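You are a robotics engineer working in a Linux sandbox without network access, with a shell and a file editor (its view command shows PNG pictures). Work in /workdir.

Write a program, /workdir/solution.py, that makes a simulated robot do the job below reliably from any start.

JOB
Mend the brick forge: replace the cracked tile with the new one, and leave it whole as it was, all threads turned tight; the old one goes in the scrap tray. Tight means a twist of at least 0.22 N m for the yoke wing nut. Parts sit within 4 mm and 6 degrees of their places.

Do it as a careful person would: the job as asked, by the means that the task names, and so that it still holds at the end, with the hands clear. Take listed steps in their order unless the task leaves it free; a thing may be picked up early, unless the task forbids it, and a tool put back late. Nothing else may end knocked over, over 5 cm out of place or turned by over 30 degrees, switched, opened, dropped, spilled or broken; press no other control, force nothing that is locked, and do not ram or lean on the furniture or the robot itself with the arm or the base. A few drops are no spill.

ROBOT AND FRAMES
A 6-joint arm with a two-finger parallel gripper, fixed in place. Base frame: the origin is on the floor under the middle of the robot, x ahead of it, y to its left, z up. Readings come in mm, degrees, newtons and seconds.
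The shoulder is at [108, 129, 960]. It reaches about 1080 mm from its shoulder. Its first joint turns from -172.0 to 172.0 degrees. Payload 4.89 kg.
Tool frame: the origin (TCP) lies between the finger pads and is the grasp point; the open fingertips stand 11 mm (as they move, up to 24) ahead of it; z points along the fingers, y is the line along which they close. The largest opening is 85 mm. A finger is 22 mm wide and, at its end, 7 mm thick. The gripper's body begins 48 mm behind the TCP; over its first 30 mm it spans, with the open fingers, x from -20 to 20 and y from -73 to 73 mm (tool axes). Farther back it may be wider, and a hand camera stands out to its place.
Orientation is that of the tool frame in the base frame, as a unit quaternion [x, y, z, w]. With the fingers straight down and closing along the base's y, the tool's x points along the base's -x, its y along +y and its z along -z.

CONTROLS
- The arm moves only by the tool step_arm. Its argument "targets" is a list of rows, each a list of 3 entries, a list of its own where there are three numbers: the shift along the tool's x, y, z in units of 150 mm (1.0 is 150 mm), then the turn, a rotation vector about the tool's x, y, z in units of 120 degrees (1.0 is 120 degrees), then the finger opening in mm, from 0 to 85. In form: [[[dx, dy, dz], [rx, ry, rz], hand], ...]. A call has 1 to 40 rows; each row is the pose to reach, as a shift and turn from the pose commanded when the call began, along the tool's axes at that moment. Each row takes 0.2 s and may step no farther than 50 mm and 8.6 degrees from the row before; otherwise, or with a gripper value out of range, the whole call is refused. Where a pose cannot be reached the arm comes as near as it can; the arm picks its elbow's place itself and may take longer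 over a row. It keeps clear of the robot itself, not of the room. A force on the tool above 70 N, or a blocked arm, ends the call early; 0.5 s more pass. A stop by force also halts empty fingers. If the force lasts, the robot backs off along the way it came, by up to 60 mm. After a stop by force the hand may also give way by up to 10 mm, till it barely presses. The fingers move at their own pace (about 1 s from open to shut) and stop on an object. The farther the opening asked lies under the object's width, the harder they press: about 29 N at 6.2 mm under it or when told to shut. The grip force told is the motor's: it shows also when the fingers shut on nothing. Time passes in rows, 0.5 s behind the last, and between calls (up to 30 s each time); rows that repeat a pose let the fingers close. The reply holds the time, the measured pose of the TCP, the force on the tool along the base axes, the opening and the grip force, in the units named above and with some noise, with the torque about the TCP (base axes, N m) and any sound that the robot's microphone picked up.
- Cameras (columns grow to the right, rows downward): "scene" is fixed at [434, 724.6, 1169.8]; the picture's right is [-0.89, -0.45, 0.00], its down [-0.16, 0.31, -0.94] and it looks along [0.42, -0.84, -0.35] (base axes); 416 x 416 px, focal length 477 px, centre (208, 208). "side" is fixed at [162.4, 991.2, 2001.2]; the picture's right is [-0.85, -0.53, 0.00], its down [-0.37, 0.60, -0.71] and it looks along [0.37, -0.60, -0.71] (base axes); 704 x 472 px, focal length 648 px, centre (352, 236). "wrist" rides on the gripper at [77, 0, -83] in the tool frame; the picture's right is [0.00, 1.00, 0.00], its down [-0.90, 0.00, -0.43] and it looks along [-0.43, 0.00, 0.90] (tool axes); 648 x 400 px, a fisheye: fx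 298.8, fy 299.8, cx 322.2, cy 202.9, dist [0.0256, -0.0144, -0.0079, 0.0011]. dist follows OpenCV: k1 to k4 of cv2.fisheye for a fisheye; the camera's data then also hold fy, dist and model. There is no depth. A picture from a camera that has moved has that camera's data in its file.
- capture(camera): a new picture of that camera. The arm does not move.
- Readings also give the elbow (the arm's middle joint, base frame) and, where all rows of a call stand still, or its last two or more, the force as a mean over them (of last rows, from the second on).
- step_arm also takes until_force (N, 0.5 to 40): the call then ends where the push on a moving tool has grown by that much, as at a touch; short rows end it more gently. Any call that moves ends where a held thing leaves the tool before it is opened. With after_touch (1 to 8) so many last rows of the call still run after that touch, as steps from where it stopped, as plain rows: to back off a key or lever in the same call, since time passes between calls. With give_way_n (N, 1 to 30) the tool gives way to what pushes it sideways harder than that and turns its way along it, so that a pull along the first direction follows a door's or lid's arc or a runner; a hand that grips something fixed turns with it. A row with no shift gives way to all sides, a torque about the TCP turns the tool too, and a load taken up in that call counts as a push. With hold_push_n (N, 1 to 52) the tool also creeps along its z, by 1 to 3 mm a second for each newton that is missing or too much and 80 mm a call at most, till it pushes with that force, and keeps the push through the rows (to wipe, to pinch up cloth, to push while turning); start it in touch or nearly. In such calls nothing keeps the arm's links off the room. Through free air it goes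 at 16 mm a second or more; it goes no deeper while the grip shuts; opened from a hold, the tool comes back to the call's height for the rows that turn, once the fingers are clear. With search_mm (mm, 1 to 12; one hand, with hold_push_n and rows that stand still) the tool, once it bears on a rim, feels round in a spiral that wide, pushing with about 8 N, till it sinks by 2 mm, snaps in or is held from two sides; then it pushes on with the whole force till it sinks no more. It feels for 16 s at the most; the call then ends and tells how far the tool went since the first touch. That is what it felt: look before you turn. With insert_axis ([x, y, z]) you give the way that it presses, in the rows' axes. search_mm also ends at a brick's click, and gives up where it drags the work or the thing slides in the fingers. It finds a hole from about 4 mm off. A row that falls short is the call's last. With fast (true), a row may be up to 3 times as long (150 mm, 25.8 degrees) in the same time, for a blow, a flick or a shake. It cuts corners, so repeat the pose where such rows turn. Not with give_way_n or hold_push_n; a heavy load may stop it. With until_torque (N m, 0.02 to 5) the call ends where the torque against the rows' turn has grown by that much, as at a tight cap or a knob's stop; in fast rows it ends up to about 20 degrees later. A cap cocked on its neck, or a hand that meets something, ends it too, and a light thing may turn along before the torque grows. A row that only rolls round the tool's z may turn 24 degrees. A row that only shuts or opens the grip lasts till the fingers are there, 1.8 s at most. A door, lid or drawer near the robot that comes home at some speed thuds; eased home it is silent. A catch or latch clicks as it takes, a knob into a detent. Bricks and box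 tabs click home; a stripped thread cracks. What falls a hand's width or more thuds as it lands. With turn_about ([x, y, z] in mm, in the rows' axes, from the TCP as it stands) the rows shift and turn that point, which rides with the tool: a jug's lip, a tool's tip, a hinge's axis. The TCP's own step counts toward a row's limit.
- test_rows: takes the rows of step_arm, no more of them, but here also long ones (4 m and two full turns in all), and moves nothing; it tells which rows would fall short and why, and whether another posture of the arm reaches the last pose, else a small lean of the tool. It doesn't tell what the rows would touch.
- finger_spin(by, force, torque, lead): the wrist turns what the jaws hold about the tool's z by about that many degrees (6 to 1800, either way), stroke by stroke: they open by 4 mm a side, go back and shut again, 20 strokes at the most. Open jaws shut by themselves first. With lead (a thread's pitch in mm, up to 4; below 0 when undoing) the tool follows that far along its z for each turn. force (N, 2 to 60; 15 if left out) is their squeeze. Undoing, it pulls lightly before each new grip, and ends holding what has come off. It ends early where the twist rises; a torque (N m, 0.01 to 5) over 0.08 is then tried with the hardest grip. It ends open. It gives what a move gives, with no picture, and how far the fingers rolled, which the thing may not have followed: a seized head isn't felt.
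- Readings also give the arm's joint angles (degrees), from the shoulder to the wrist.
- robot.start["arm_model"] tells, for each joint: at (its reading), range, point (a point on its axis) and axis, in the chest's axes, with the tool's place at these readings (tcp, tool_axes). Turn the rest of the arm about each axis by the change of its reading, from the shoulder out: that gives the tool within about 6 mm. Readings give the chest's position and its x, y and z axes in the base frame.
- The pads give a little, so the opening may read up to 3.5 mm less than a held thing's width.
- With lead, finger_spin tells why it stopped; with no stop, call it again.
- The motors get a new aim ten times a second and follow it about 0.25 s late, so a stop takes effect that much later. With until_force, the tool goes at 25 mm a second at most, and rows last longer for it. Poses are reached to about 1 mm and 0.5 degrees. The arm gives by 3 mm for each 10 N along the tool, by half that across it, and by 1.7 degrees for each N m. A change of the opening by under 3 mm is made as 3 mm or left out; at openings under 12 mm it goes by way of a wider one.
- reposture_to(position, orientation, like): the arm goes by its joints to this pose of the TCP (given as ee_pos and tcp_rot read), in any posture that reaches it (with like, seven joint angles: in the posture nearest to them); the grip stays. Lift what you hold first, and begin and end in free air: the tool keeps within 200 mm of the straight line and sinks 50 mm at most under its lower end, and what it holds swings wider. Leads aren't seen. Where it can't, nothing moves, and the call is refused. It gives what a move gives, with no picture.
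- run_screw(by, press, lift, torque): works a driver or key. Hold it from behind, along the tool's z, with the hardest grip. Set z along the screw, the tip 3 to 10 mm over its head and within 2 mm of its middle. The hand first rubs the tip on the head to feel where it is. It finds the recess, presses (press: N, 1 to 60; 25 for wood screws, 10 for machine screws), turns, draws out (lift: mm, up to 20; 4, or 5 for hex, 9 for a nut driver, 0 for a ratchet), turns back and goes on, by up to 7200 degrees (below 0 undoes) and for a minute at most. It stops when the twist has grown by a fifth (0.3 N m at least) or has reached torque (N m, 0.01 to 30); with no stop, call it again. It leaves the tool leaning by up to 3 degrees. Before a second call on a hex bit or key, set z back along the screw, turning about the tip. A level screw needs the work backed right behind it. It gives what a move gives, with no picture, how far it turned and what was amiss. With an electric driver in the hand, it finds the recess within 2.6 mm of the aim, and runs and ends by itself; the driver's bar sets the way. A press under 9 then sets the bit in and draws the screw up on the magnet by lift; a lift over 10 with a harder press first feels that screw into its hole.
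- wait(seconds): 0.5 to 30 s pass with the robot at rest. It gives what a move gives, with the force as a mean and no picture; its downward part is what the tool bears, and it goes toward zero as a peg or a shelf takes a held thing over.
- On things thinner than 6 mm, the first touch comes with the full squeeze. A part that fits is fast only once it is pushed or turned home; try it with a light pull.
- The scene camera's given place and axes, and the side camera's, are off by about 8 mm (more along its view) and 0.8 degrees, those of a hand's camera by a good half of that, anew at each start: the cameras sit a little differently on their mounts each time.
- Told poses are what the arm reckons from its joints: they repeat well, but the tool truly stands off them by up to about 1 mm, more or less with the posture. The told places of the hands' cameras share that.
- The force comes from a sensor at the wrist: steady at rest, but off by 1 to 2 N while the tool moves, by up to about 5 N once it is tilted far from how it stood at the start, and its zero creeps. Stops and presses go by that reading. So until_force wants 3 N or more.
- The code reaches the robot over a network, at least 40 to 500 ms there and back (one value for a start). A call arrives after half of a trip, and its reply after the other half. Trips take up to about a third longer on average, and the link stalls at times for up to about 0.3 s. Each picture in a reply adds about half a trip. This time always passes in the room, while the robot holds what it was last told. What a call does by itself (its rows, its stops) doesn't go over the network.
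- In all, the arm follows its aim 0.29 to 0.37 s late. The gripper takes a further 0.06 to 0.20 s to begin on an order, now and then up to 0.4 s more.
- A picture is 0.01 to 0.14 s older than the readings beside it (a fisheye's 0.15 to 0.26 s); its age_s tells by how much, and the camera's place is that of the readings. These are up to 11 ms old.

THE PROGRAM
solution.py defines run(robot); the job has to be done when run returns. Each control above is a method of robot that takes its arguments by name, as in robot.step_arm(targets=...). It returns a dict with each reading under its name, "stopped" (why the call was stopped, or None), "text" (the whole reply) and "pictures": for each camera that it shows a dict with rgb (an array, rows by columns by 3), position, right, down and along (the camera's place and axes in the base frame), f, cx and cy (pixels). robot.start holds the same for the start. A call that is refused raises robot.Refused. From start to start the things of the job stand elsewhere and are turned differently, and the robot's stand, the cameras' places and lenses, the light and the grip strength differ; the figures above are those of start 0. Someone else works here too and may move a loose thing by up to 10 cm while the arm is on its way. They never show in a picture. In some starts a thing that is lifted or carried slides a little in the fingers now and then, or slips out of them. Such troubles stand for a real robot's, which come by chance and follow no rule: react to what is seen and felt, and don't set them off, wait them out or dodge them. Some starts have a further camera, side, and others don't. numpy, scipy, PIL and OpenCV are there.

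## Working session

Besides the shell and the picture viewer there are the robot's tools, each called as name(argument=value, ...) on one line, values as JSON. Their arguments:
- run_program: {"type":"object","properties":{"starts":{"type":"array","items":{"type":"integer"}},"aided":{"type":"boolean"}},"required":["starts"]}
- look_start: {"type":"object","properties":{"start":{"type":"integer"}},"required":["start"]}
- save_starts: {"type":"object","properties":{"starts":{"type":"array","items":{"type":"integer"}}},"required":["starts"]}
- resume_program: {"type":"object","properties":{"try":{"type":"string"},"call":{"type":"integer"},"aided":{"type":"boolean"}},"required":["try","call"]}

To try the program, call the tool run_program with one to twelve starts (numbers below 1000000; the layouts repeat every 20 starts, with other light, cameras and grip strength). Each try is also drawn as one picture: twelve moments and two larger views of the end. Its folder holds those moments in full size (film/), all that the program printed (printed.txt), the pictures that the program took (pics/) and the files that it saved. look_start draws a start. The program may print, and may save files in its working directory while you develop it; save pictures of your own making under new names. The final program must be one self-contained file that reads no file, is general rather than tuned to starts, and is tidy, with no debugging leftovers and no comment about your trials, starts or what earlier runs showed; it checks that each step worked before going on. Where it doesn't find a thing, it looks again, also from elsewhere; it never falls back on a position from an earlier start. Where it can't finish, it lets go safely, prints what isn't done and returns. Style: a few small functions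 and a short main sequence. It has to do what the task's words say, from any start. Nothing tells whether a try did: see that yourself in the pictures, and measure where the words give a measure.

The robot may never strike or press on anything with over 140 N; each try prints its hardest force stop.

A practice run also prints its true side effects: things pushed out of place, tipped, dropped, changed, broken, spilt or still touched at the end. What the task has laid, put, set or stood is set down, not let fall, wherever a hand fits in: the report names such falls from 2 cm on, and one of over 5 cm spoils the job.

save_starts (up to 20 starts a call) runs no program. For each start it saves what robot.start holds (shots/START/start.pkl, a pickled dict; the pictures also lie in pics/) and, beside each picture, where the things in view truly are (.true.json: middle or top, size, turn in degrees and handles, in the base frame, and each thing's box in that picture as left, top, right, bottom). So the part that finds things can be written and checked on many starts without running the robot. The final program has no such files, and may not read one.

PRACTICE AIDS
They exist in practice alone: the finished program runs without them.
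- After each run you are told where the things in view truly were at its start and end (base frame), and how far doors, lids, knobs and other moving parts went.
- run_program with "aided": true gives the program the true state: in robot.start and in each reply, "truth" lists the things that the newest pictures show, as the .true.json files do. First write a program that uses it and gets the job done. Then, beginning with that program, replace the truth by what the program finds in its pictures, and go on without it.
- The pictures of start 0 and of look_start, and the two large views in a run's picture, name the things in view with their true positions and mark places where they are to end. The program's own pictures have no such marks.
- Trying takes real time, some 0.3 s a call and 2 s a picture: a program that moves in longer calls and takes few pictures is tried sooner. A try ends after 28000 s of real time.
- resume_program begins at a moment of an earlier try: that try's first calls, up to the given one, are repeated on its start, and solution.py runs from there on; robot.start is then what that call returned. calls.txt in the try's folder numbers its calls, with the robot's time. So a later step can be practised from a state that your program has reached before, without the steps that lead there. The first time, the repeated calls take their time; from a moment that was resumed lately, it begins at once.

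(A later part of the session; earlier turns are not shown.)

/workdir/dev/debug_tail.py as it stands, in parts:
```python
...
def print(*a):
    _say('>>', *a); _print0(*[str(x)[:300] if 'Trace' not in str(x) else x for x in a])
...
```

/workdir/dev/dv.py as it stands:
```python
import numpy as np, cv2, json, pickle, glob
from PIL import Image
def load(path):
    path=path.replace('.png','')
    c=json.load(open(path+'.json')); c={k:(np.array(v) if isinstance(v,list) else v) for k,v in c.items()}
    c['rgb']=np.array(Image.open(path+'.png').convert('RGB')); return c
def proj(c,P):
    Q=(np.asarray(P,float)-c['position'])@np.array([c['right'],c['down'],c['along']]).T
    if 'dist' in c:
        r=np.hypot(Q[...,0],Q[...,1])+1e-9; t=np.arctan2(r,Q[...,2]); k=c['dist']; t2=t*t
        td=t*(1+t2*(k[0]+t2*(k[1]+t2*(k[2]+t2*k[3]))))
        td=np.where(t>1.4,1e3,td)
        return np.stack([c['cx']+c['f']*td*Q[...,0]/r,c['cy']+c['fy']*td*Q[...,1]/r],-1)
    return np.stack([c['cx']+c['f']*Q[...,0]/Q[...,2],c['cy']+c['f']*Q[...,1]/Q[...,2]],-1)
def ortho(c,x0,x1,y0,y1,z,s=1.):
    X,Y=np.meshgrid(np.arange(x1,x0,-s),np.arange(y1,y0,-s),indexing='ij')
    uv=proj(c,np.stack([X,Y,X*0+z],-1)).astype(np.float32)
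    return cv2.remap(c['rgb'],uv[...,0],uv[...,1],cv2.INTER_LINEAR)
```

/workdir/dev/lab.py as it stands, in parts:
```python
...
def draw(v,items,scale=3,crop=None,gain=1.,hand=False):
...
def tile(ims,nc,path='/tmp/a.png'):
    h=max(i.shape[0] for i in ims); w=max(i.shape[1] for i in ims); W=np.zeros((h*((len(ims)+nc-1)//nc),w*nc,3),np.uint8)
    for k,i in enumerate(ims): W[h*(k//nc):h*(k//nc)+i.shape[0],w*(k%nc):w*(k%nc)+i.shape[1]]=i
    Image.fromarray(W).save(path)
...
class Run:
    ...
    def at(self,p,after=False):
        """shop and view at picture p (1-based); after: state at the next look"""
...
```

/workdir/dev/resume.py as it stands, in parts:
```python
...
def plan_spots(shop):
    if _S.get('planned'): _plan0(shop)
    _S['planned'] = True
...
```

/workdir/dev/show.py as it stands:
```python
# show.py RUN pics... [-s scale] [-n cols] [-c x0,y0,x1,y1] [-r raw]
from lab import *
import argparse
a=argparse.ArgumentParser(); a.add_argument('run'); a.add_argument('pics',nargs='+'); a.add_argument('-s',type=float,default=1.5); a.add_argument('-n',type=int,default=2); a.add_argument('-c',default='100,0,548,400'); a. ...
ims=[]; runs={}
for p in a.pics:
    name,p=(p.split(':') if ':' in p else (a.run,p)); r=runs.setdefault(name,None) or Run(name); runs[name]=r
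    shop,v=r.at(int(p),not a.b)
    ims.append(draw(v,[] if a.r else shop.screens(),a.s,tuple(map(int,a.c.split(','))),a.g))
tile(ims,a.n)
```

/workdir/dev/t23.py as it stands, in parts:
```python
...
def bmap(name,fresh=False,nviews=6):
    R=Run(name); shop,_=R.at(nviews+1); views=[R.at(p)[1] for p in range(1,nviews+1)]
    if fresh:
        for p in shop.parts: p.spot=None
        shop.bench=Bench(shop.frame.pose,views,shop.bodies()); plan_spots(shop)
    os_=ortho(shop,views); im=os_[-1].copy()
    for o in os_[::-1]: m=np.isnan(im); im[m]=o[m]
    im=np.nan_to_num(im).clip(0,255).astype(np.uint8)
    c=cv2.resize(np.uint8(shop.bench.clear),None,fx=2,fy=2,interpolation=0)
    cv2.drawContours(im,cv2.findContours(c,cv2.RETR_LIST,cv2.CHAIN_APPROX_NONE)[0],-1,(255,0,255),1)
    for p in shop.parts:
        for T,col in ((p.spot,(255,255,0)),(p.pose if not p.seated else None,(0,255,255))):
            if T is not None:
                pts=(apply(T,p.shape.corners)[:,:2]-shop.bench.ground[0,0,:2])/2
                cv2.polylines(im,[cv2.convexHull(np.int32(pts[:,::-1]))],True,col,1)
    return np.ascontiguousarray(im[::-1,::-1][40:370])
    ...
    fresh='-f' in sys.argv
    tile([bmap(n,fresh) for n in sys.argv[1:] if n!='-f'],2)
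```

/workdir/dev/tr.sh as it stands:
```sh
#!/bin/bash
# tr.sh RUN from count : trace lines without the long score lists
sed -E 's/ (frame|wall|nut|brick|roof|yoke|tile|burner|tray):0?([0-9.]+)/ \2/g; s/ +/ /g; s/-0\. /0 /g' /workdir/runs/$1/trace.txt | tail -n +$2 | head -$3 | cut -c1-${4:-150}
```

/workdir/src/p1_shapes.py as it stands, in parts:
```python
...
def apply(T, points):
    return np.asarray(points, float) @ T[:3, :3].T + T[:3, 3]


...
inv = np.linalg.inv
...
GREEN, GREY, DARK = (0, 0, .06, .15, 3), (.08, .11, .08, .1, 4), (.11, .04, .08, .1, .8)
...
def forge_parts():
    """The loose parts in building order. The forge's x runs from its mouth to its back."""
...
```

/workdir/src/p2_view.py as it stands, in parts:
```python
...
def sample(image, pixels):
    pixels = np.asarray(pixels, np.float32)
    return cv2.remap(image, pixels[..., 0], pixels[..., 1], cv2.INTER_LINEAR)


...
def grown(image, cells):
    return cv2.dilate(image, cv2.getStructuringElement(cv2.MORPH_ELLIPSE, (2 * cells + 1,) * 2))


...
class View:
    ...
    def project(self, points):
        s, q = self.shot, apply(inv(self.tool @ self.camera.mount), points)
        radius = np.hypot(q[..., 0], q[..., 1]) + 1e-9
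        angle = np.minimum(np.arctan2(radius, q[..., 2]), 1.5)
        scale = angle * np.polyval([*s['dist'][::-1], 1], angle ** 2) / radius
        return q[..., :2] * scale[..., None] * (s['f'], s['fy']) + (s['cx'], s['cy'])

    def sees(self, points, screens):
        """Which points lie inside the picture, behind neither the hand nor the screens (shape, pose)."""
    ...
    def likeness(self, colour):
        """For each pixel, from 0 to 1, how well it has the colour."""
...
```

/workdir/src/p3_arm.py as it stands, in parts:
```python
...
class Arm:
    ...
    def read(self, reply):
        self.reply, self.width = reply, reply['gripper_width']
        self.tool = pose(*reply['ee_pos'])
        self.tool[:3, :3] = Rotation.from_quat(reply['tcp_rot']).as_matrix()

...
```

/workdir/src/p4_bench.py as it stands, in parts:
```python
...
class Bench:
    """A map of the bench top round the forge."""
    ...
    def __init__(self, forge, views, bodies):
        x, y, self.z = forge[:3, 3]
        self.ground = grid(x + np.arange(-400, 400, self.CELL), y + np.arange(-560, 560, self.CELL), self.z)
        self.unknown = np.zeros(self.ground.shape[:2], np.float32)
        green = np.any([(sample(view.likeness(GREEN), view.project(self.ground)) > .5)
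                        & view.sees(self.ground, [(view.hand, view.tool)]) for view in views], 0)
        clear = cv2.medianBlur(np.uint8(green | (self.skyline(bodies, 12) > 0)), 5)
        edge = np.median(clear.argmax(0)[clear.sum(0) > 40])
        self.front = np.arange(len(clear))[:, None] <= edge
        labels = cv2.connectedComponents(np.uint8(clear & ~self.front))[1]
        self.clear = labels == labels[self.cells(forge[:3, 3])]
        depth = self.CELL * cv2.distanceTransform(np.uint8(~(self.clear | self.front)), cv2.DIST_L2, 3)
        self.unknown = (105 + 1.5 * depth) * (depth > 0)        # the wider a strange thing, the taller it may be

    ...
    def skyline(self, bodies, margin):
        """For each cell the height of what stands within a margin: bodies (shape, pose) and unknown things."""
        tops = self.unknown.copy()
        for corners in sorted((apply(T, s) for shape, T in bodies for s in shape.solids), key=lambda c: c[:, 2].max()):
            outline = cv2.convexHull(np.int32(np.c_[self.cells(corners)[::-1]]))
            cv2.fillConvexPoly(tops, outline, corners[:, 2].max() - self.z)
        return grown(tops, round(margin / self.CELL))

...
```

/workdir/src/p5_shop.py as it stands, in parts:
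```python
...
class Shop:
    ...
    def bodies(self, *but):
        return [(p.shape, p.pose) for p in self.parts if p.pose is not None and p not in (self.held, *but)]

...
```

View /tmp/a.png

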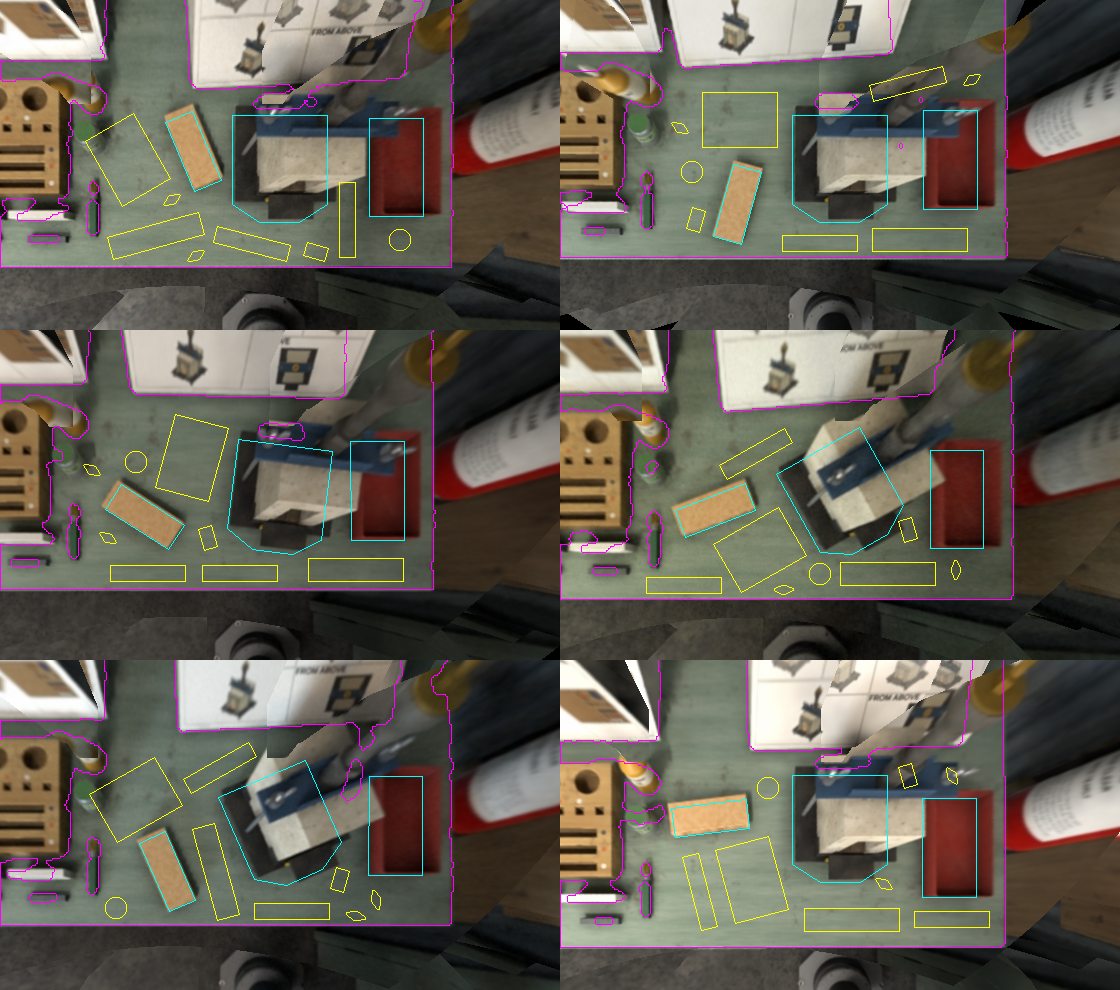

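```bash
cd /workdir/runs; ls 016_start15/film 016_start19/film | tr '\n' ' '; ../dev/tr.sh 016_start19 26 22 130; cd ../dev; python3 show.py 016_start15 23 25 30 016_start19:19 016_start19:20 016_start19:24 -n 2 -s 1
```

```text
016_start15/film: 00_0s.png 01_43s.png 02_82s.png 03_106s.png 04_137s.png 05_176s.png 06_247s.png 07_313s.png 08_389s.png 09_482s.png 10_669s.png 11_778s.png  016_start19/film: 00_0s.png 01_51s.png 02_90s.png 03_117s.png 04_174s.png 05_218s.png 06_307s.png 07_385s.png 08_542s.png 09_674s.png 10_882s.png 11_976s.png [525s c195 p22] see scrap tray .89 moved[ 1. -0.3 0.1 0. ]
[531s c197 p23] see new tile NO .00 .00 moved[0. 0. 0. 0.]
[535s c199 p24] see new tile .97 moved[0. 0.7 0. 0. ]
[542s c200 p24] !! None | time: 542.0 ee_pos: [602.3, -124.2, 957.4] tcp_rot: [-0.705, 0.709, 0.001, -0.001] contact_force: [-0.3,
[542s c201 p25] see yoke .81 .56 .60 .79 moved[ 0.4 -0.4 0. 0.1]
[550s c203 p26] see left wing nut NO .00 .00 moved[ 0. 0 0. 0.]
[555s c205 p27] see left wing nut .64 .60 .60 .72 moved[-0.5 0.1 0. 0.8]
[561s c207 p28] see right wing nut NO .00 .00 moved[ 0. 0 0. -0.]
[566s c209 p29] see right wing nut NO .00 .59 .58 .65 moved[ 0. 0 0. -0.]
[571s c211 p30] see right wing nut .00 .54 .51 .70 .58 .53 .71 .74 moved[ -0.8 -110.7 0 -58. ]
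[577s c213 p31] see burner NO .00 .00 moved[0 0. 0. -0.]
[582s c215 p32] see burner NO .00 .00 moved[0 0. 0. -0.]
[586s c217 p33] see burner NO .00 .00 moved[0 0. 0. -0.]
[591s c219 p34] see burner NO .00 .00 moved[0 0. 0. -0.]
[595s c221 p35] see burner NO .00 .00 moved[0 0. 0. -0.]
[601s c223 p36] hover roof [37. 45.] hold[-0.3 0.9 0.4 -1.6 -0.1 -0.8]
[613s c228 p36] lower 13.5 off[ 0.4 -0.3 13.5 0 ] F[ 0.2 0.7 -2.2]
[619s c231 p37] see scrap tray NO .00 .00 moved[ 0. 0. 0. -0.]
[624s c233 p38] see scrap tray .90 moved[-0.1 0 0.1 0 ]
[630s c235 p39] see new tile NO .00 .00 moved[ 0. 0. 0. -0.]
[634s c237 p40] see new tile NO .03 .03 moved[ 0. 0. 0. -0.]
[638s c239 p41] see new tile NO .00 .00 moved[ 0. 0. 0. -0.]
```

View /workdir/runs/016_start15/film.png

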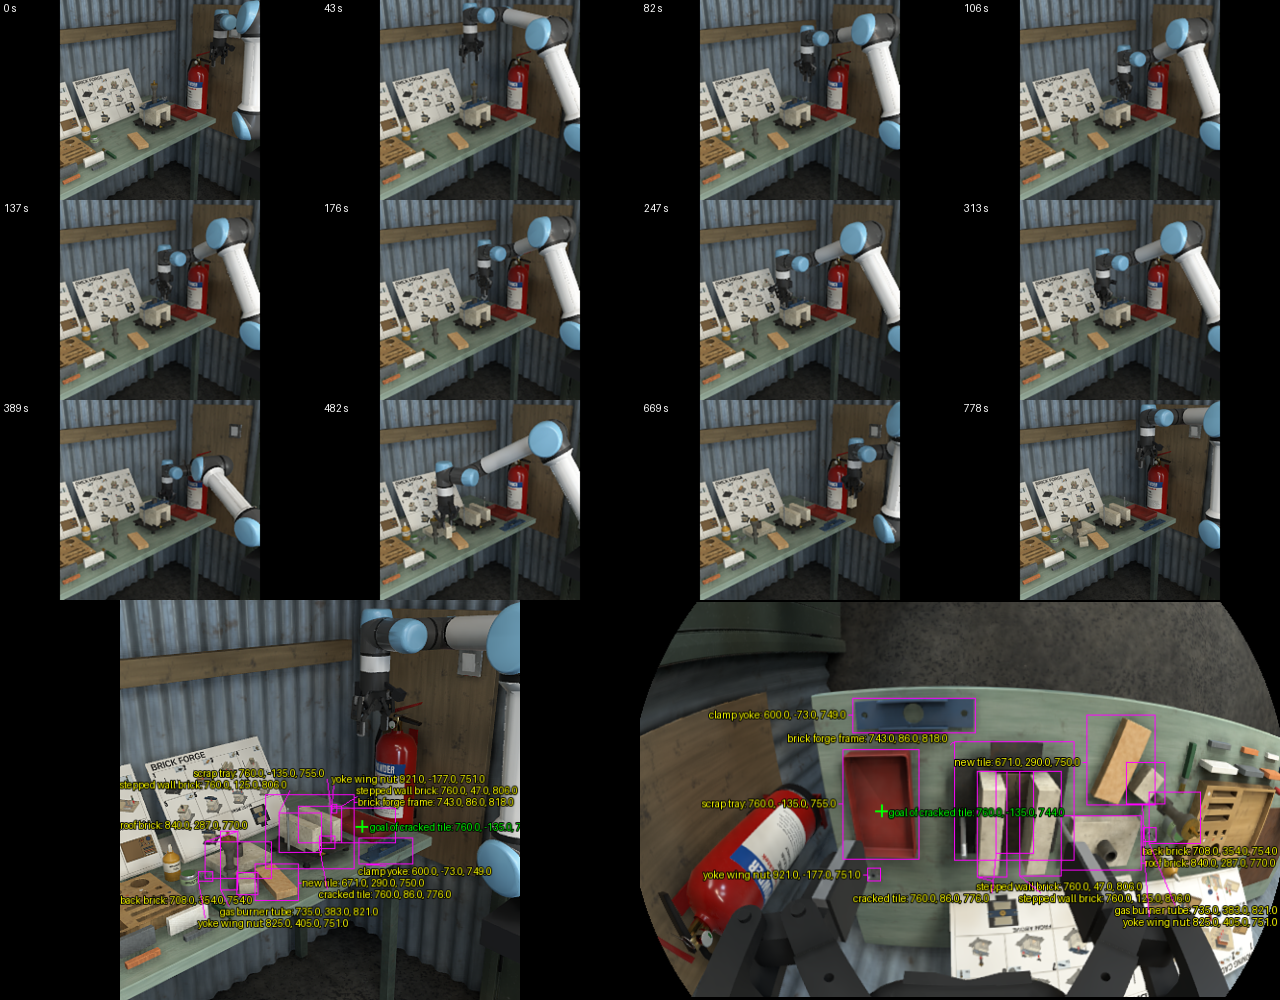

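```bash
cd /workdir/dev; cat > t24.py <<'E'
from lab import *
def held_pic(name,p,scale=2,crop=(170,60,480,380),gain=1):
    R=Run(name); shop,v=R.at(p,True)
    h=shop.held; T=v.tool@R.L['looks'][p-1]['hold'] 
    return draw(v,[(h.shape,v.tool@shop.hold)],scale,crop,gain)
if __name__=='__main__':
    tile([held_pic(a.split(':')[0],int(a.split(':')[1])) for a in sys.argv[1:]],2)
E
python3 t24.py 016_start15:23 016_start19:20; python3 - <<'E'
import pickle
for r,ps in (('15',(22,23,25)),('19',(19,20,24,36))):
    L=pickle.load(open(f'/workdir/runs/016_start{r}/log.pkl','rb'))
    for p in ps:
        l=L['looks'][p-1]
        print(r,p,l['tool'][:3,3].round(1),[(t['name'],t['centre'],t['yaw'],t['tilt']) for t in l['truth'] if 'name' in t and 'centre' in t and any(k in t['name'] for k in (('back',) if r=='15' else ('roof','burner')))])
E
```

```text
15 22 [821.1  60.7 955.1] [('back brick', [820.0, 86.0, 815.0], -90.0, 0)]
15 23 [640.6 373.1 888.7] [('back brick', [639.0, 374.0, 849.0], -15.0, 1)]
15 25 [585.2 282.9 959. ] [('back brick', [585.0, 284.0, 920.0], -16.0, 0)]
19 19 [ 900.6  -39.6 1016.9] [('roof brick', [879.0, -51.0, 876.0], -61.0, 0), ('gas burner tube', [710.0, -11.0, 821.0], -90.0, 0)]
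19 20 [758.9 109.5 885.9] [('roof brick', [759.0, 109.0, 853.0], -149.0, 0), ('gas burner tube', [710.0, -11.0, 821.0], -90.0, 0)]
19 24 [846.9  64.  962. ] [('roof brick', [847.0, 62.0, 922.0], -155.0, 6), ('gas burner tube', [710.0, -11.0, 821.0], -90.0, 0)]
19 36 [757.4 107.8 886.4] [('roof brick', [757.0, 106.0, 847.0], -146.0, 6), ('gas burner tube', [369.0, -323.0, 18.0], 71.0, 86)]
```

View /tmp/a.png

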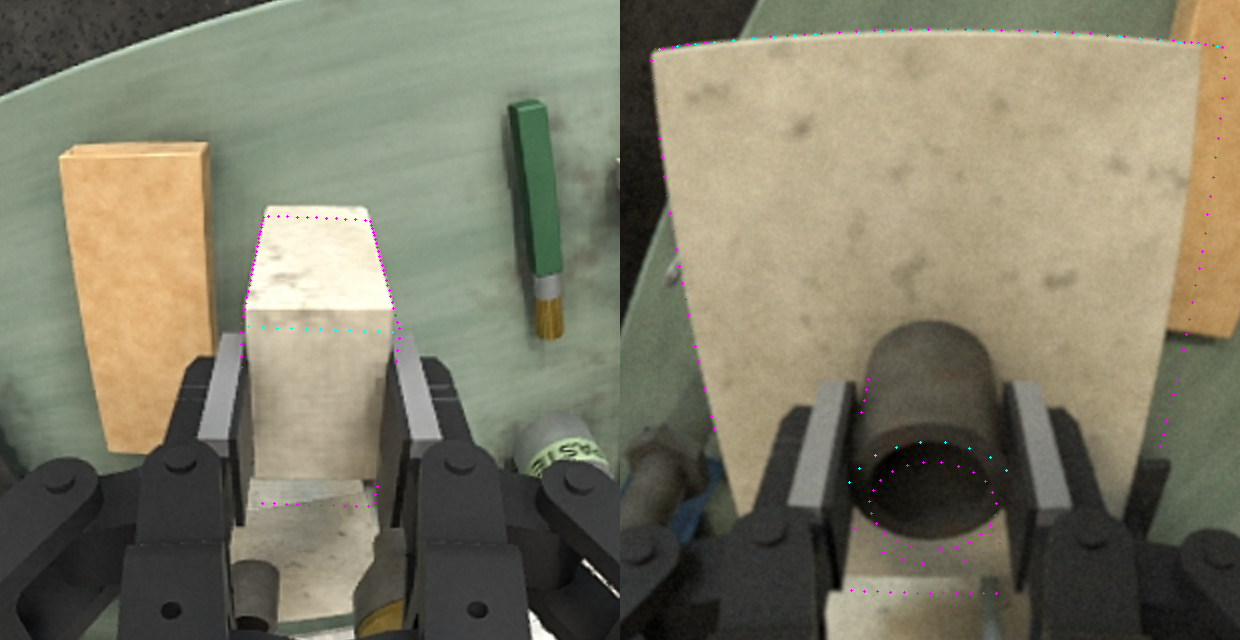

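```bash
cd /workdir/dev; cat > t25.py <<'E'
from lab import *
NAMES={'burner':'burner','nut':'nut','yoke':'clamp','roof':'roof','brick':'back brick','wall':'wall','tile':'tile'}
def true_part(l,name,T,shape):
    key=NAMES[name.split()[-1]]; mid=apply(T,[0,0,shape.height/2])
    c=[t for t in l['truth'] or [] if key in t['name'] and 'centre' in t]
    if not c: return None
    return min(c,key=lambda t:np.linalg.norm(np.array(t['centre'])-mid))
P={p.name:p for p in forge_parts()}; P['new tile']=P['cracked tile']
def hovers(R):
    looks=R.L['looks']
    for p,l in enumerate(looks,1):
        if l['held']:
            part=P[l['held']]; T=l['tool']@inv(part.grip)
            t=true_part(l,l['held'],T,part.shape)
            if t: yield p,l,part,apply(inv(l['tool']),t['centre'])-apply(inv(part.grip),[0,0,part.shape.height/2]),t
if __name__=='__main__':
  for d in sorted(glob.glob('/workdir/runs/016_*')):
    R=Run(d.split('/')[-1]); out=[]; last=None
    for p,l,part,off,t in hovers(R):
        s=f"{l['held'].split()[-1]}({off[0]:.0f},{off[2]:.0f},t{t['tilt']})"
        if (abs(off[0])>2 or abs(off[2])>2.2 or t['tilt']>2) and s!=last: out.append(f'p{p}:'+s); last=s
    print(R.s,' '.join(out[:14]))
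E
python3 t25.py; n=$(grep -n 'hover new tile' ../runs/016_start11/trace.txt | head -1 | cut -d: -f1); ./tr.sh 016_start11 $n 34 140 | grep -v '^\S* \S* \S* \.[0-9]'
```

```text
1 p21:roof(-3,0,t27) p22:roof(-3,1,t30) p23:roof(-4,0,t26) p24:roof(-1,2,t10) p25:roof(-2,1,t19) p26:roof(-3,1,t10) p27:roof(-2,1,t10) p28:roof(-2,2,t10) p29:roof(-2,1,t10) p30:roof(-3,1,t10) p31:roof(-2,1,t10) p32:roof(-1,1,t10) p33:roof(-2,1,t10)
11 p26:wall(2,5,t7) p35:tile(-2,7,t1) p38:tile(-2,7,t0) p39:tile(-2,11,t1)
15 p23:brick(2,11,t1) p24:brick(0,10,t0) p26:brick(1,10,t0) p28:brick(1,12,t1) p30:brick(0,13,t1) p31:brick(0,12,t1) p32:brick(1,13,t1) p33:brick(0,12,t0) p34:brick(2,13,t0) p35:brick(1,12,t0) p37:brick(1,13,t0) p38:brick(-0,13,t0) p39:brick(1,12,t0) p40:brick(0,12,t0)
16 
18 p50:brick(-0,5,t1) p51:brick(-1,5,t1) p52:brick(-0,5,t1) p53:brick(-1,5,t1) p56:brick(-3,4,t4) p57:brick(-4,4,t1) p58:brick(-4,3,t1) p59:brick(-4,4,t1)
19 p20:roof(-1,7,t0) p21:roof(-0,14,t0) p22:roof(0,14,t12) p23:roof(0,14,t0) p24:roof(-2,14,t6) p26:roof(-1,14,t6) p27:roof(-2,14,t6) p28:roof(-2,13,t6) p30:roof(-2,14,t6) p31:roof(-2,13,t6) p32:roof(-1,13,t6) p33:roof(-2,14,t6) p34:roof(-1,14,t6) p35:roof(-2,14,t6)
2 
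20 p11:nut(-0,2,t0) p21:roof(1,1,t22) p24:roof(-0,1,t15) p25:roof(-1,2,t13) p26:roof(0,2,t13) p29:roof(0,3,t13) p30:roof(-0,3,t13) p31:roof(0,3,t12) p32:roof(1,2,t12) p33:roof(0,2,t13) p35:roof(-0,2,t13) p36:roof(0,3,t13) p37:roof(1,3,t13) p40:roof(1,2,t13)
6 p30:brick(1,-0,t5)
7 p14:nut(-0,4,t1) p23:brick(-3,7,t1) p41:wall(1,3,t2) p47:brick(-3,4,t4) p48:brick(-3,4,t2) p49:brick(-3,4,t1) p52:brick(-4,5,t4) p53:brick(-4,5,t1) p56:brick(-4,4,t5) p57:brick(-4,4,t2) p58:brick(-4,4,t1) p62:brick(-4,4,t5) p63:brick(-4,5,t4) p64:brick(-4,5,t3)
8 p23:brick(0,3,t0) p32:tile(0,5,t1) p53:nut(0,7,t1)
9 p32:tile(-3,-0,t0) p36:tile(1,-2,t3)
[640s c267 p35] hover new tile [69. 66.] hold[-0.6 1.1 0.9 -0.5 -0.3 0 ]
[648s c272 p35] lower 6.9 off[ 0.1 -0.1 6.9 0 ] F[-1.1 0.1 -2.9]
[652s c275 p36] hover new tile [63. 66.] hold[-0.4 1.2 0.9 -0.5 -0.7 -0.1]
[660s c280 p36] lower 6.8 off[ 0.3 -0.4 6.8 0.1] F[ 0.2 0.4 -2.2]
[664s c283 p37] hover new tile [67. 68.] hold[-0.6 1.2 0.8 -0.5 -0.9 0. ]
[675s c290 p37] lower 6.5 off[-0.5 0.4 6.5 -0.1] F[ 0. 0.3 -3.7]
[680s c293 p38] hover new tile [65. 69.] hold[-0.6 1.3 0.3 -0.6 -1.2 0.1]
[687s c298 p38] lower 7.3 off[ 0.1 -0.5 7.3 0.2] F[-0.2 0.8 -3.1]
[692s c301 p39] hover new tile [72. 68.] hold[-0.5 2.2 0.5 -0.9 -1.2 0.1]
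[701s c308 p39] lower 20.7 off[-0.3 0.1 20.7 0.1] F[-0.7 0.3 -4.2]
[703s c309 p39] >> Trying again: the new tile does not go in.
[706s c310 p39] !! stopped in row 13: the held thing left the tool; the commanded pose is now the measured one | time: 705.9 ee_pos: [823.5,
[707s c311 p39] >> Trying again: the new tile is not in the fingers.
[711s c314 p40] see new tile 1.00 moved[ 5.8 0.6 0 -0.8]
[727s c321 p41] hover new tile [94. 97.] hold[-0.1 -0.8 0. 0.2 0.2 0.1]
[745s c334 p41] lower 0.5 off[-0.1 -0.2 0.5 0. ] F[ 0.5 0.5 -3.4]
[751s c338 p42] see new tile .87 1.00 moved[-0.1 0.1 0.2 -0.1] seat[ 0.1 -0.4 0.2 -0.1] frame[-0.3 0.2 0. 0. ]
[754s c340 p43] see left wall 1.00 moved[-0.2 0. 0.1 0. ]
[768s c347 p44] hover left wall [99. 98.] hold[-0.3 -0.9 0.7 -0.2 1. -0.2]
[773s c350 p44] lower 0.3 off[-0.1 0.2 0.3 0.1] F[-0.3 0.6 -3.9]
[779s c354 p45] see left wall .90 .99 moved[-0.5 -0.1 0.1 0 ] seat[-0.2 -0.6 0.1 -0.1] frame[-0.3 0.7 0. 0.1]
[783s c356 p46] see right wall 1.00 moved[-0.1 0.1 0.1 0. ]
[798s c363 p47] hover right wall [100. 100.] hold[-1.2 -0.9 0.4 -0.1 0.8 -0.3]
[803s c366 p47] lower -0.4 off[ 0.6 -0.1 -0.4 -0.1] F[ 0.2 0.6 -3.9]
[809s c370 p48] see right wall .93 1.00 moved[-0.5 0.1 0.2 -0.2] seat[ 0.2 0.2 0.2 -0.3] frame[-0.2 -0.3 0. 0. ]
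[812s c372 p49] see back brick 1.00 moved[ 0. -0.2 0.1 0 ]
```

```bash
cd /workdir/dev; for r in 7 18; do n=$(grep -n 'hover back brick' ../runs/016_start$r/trace.txt | sed -n 2p | cut -d: -f1); ./tr.sh 016_start$r $((n-1)) 22 150 | grep -v '^\S* \S* \S* \.[0-9]'; echo; done; python3 t24.py 016_start7:47 016_start18:50 016_start7:52 016_start11:35
```

```text
[726s c310 p43] see back brick 1.00 moved[-0.1 0.2 0.1 0.1]
[744s c317 p44] hover back brick [95. 95.] hold[ 0.2 0.2 -1.4 0 0.7 0.2]
[757s c324 p44] lower 2.3 off[ 0.1 0 2.3 0.1] F[-0.8 0.1 0.1]
[763s c328 p45] see back brick .74 .61 .61 .61 .66 1.00 moved[-0.3 -3.9 5.1 0.1] seat[-0.2 -4.1 5.1 0.3] frame[-0.1 -0.2 0. 0 ]
[763s c328 p45] >> Trying again: the back brick does not sit in its place.
[769s c331 p46] see back brick .71 1.00 moved[ 0.2 0 0.1 -0.3] seat[-0.4 -4.1 5.2 0 ] frame[-0.4 0.1 0. 0 ]
[783s c338 p47] hover back brick [80. 77.] hold[-1.3 0.4 0.6 0.2 -1.7 0. ]
[791s c343 p47] lower 63.5 off[-0.3 -0.1 63.5 -0.1] F[-0.8 -0.1 0.3]
[794s c346 p48] hover back brick [95. 95.] hold[-0.8 0.3 2.7 0.2 -3.1 0.2]
[802s c351 p48] lower 61.9 off[-0.2 0.4 61.9 -0.2] F[-0.5 0.7 0.3]
[806s c354 p49] hover back brick [95. 95.] hold[-0.7 0.3 2.7 0.1 -3.3 0.3]
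[816s c359 p49] lower 2.4 off[ 0.1 -1.3 2.4 0.1] F[-0.6 -0.1 0. ]
[822s c363 p50] see back brick .74 .52 .55 .55 .55 .97 moved[-0.2 -4.1 5.9 0.4] seat[0 -4.6 5.9 0.5] frame[ 0. -0.2 0. -0.1]
[822s c363 p50] >> Trying again: the back brick does not sit in its place.
[828s c366 p51] see back brick .79 1.00 moved[-0.3 -0.1 0 -0.4] seat[0 -4.4 5.9 0.2] frame[ 0.3 0.3 0. 0 ]
[842s c373 p52] hover back brick [96. 82.] hold[-1.2 0.2 3.6 -0.2 -2.6 0.3]
[850s c378 p52] lower 62.0 off[ 0.5 0 62. -0.1] F[-0.7 0. 0.5]

[712s c306 p43] see back brick 1.00 moved[-0.4 -0.1 0.1 -0.1]
[727s c313 p44] hover back brick [96. 96.] hold[-0.1 -0.2 -0.9 0 1.2 -0.2]
[735s c318 p44] lower 60.8 off[ 0.4 0. 60.8 0. ] F[0. 0. 0.3]
[738s c321 p45] hover back brick [96. 96.] hold[-0.1 -0.2 -0.9 0 1.2 -0.1]
[746s c326 p45] lower 60.6 off[-0.4 0.1 60.6 0. ] F[-0.1 -0.1 1.1]
[750s c329 p46] hover back brick [96. 96.] hold[-0.1 -0.2 -0.9 0 1.2 -0.2]
[757s c334 p46] lower 60.8 off[ 0. -0.7 60.8 0. ] F[-0.4 -0.1 1.1]
[761s c337 p47] hover back brick [96. 96.] hold[-0.1 -0.2 -0.8 0 1.2 -0.2]
[771s c342 p47] lower 1.4 off[ 0.5 -0.4 1.4 0 ] F[-1. -0.3 0.2]
[777s c346 p48] see back brick .82 .67 .67 .67 .67 .42 .26 .98 moved[-0.6 1.5 6.2 0.2] seat[-0.1 -0.3 6.2 0.1] frame[ 0. -0.3 0. 0.1]
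[777s c346 p48] >> Trying again: the back brick does not sit in its place.
[783s c349 p49] see back brick .81 .98 moved[-0.1 0.3 0.1 0.1] seat[-0.1 0.2 6.2 0.3] frame[ 0. 0.2 0. 0 ]
[797s c356 p50] hover back brick [93. 97.] hold[-0.2 -0.1 3.8 0. 1.9 -0.2]
[804s c361 p50] lower 61.8 off[ 0. -0.9 61.8 0.1] F[-0.3 -0.1 0.9]
[808s c364 p51] hover back brick [97. 97.] hold[-0.6 -0.2 4.4 -0.1 2.1 -0.3]
[816s c369 p51] lower 61.1 off[ 0.3 0.9 61.1 0.1] F[-0.3 0.3 1.3]
```

View /tmp/a.png

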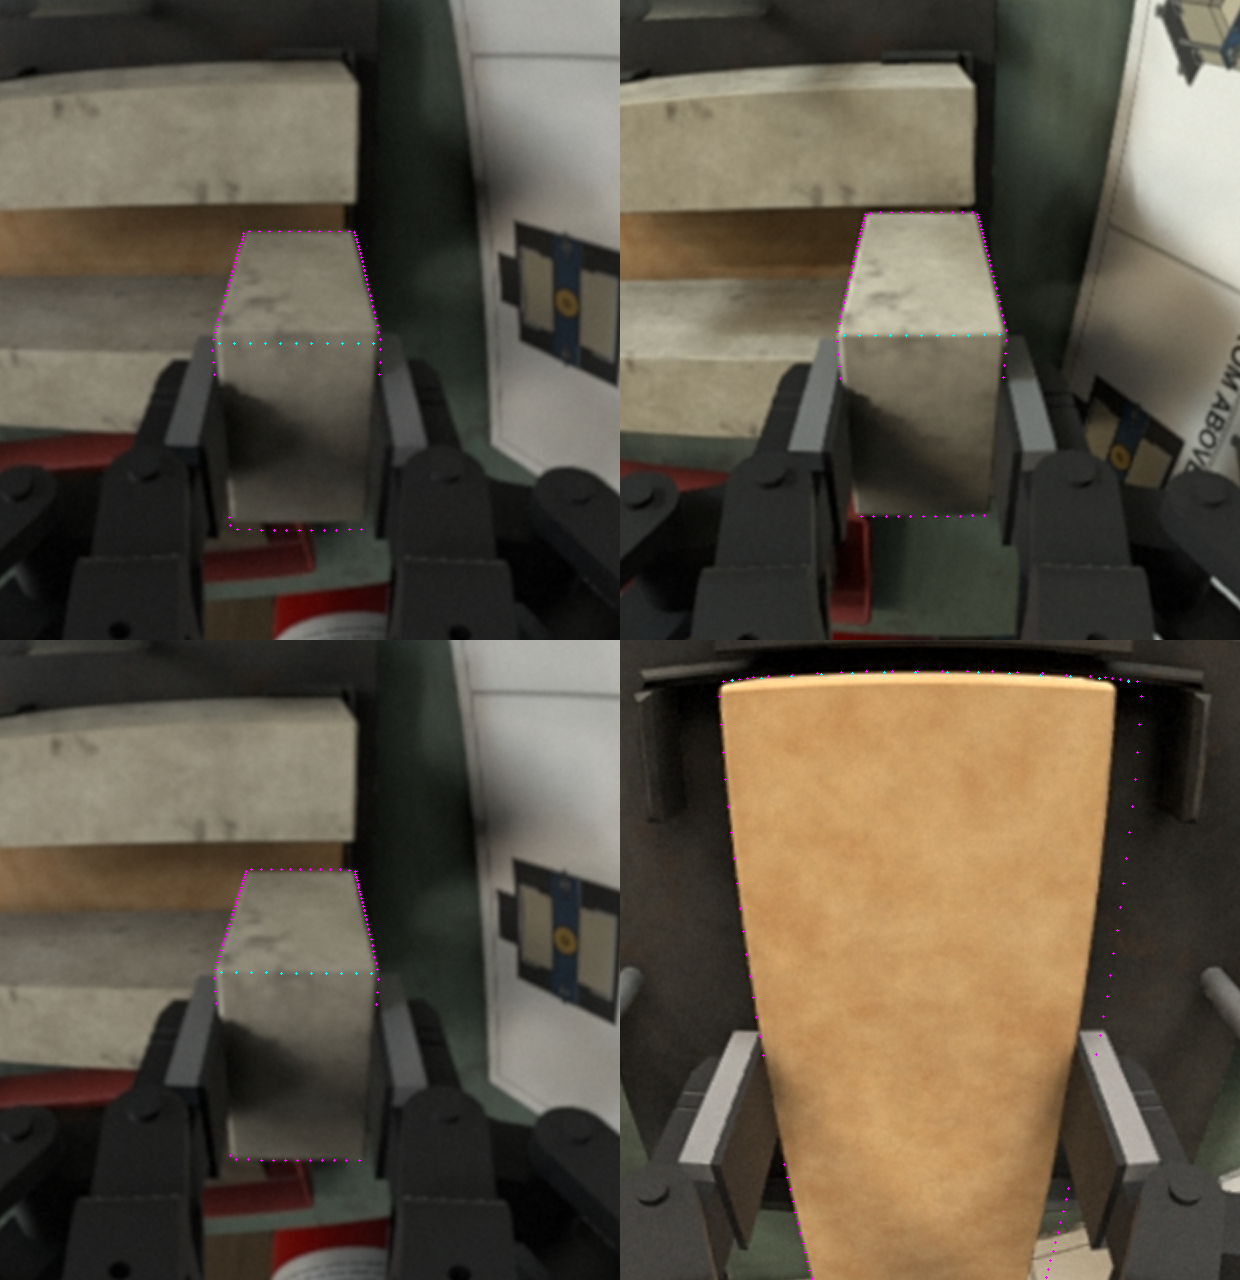

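```bash
cd /workdir/dev; cat > t26.py <<'E'
from t23 import *
def maps(name):
    R=Run(name); shop,_=R.at(7); views=[R.at(p)[1] for p in range(1,7)]
    g=shop.bench.ground; out=[]
    L=[]
    for v in views:
        like=sample(v.likeness(GREEN),v.project(g)); seen=v.sees(g,[(v.hand,v.tool),*shop.bodies()])
        seen=cv2.erode(np.uint8(seen),np.ones((5,5)))>0
        L.append(np.where(seen,like,np.nan))
    L=np.array(L); import warnings; warnings.simplefilter('ignore')
    ims=[np.nanmean(L,0),np.nanmin(L,0)]
    return np.hstack([cv2.resize(np.dstack([np.nan_to_num(i,nan=.0)*255]*2+[np.nan_to_num(i,nan=.7)*255]).astype(np.uint8)[::-1,::-1][20:185],None,fx=1.5,fy=1.5,interpolation=0) for i in ims])
tile([maps(n) for n in sys.argv[1:]],1)
E
python3 t26.py 016_start1 016_start7 016_start16 016_start19 016_start20
```

```text
(no output)
```

View /tmp/a.png

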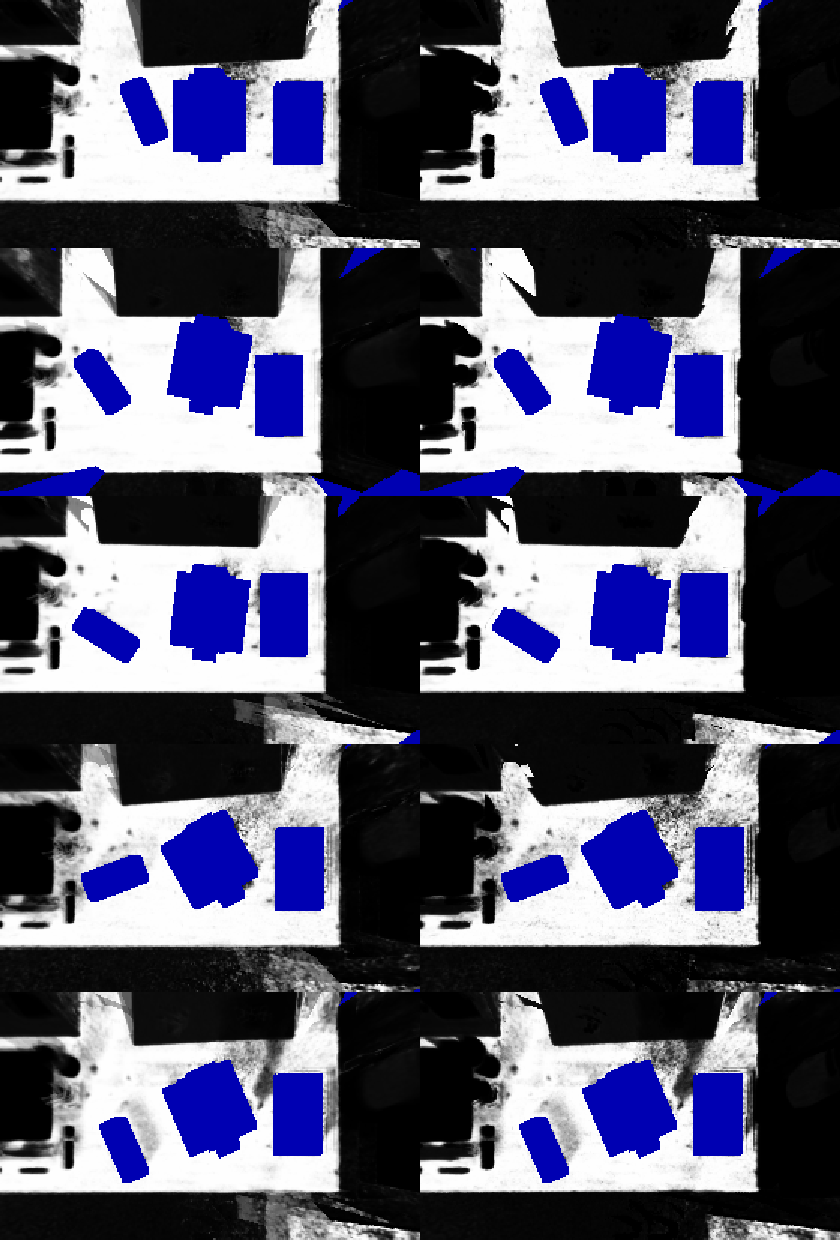

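```bash
cd /workdir; python3 - <<'E'
p='src/p4_bench.py'; s=open(p).read()
a=s.index("        green = np.any("); b=s.index("        edge = np.median")
s=s[:a]+'''        seen = np.array([grown(np.uint8(~view.sees(self.ground, [(view.hand, view.tool), *bodies])), 2) == 0 for view in views])
        likeness = [cv2.blur(sample(view.likeness(GREEN), view.project(self.ground)), (2, 2)) for view in views]
        green = seen.any(0) & (np.where(seen, likeness, 1).min(0) > .3)
        clear = cv2.medianBlur(np.uint8(green | (self.skyline(bodies, 16) > 0)), 5)
'''+s[b:]
open(p,'w').write(s)
E
cd dev; cat >> t23.py <<'E'
E
python3 - <<'E'
import re
s=open('t23.py').read()
s=s.replace("shop.bench=Bench(shop.frame.pose,views,shop.bodies()); plan_spots(shop)","""shop.bench=Bench(shop.frame.pose,views,shop.bodies()); t=time.time()
        global choose_spot
        import lab; log=[]; c0=lab.choose_spot
        def cs(shop,part,near,margin): log.append(margin); return c0(shop,part,near,margin)
        lab.choose_spot=cs
        try: lab.plan_spots(shop); print(name,'margin',log[-1],f'{time.time()-t:.0f}s')
        except Trouble as e: print(name,e)
        lab.choose_spot=c0""")
s=s.replace("tile([bmap(n,fresh) for n in sys.argv[1:] if n!='-f'],2)","tile([cv2.resize(bmap(n,fresh),None,fx=.75,fy=.75,interpolation=cv2.INTER_AREA) for n in sys.argv[1:] if n!='-f'],3)")
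open('t23.py','w').write(s)
E
python3 t23.py -f 016_start{1,2,6,7,8,9,11,15,16,18,19,20} 015_start3 015_start4 014_start0
```

```text
016_start1 margin 16 2s
016_start2 margin 20 1s
016_start6 margin 20 1s
016_start7 margin 24 1s
016_start8 margin 24 0s
016_start9 margin 24 0s
016_start11 margin 8 2s
016_start15 margin 24 0s
016_start16 margin 24 0s
016_start18 margin 24 1s
016_start19 margin 16 1s
016_start20 margin 20 1s
015_start3 margin 24 0s
015_start4 margin 24 0s
014_start0 margin 24 0s
```

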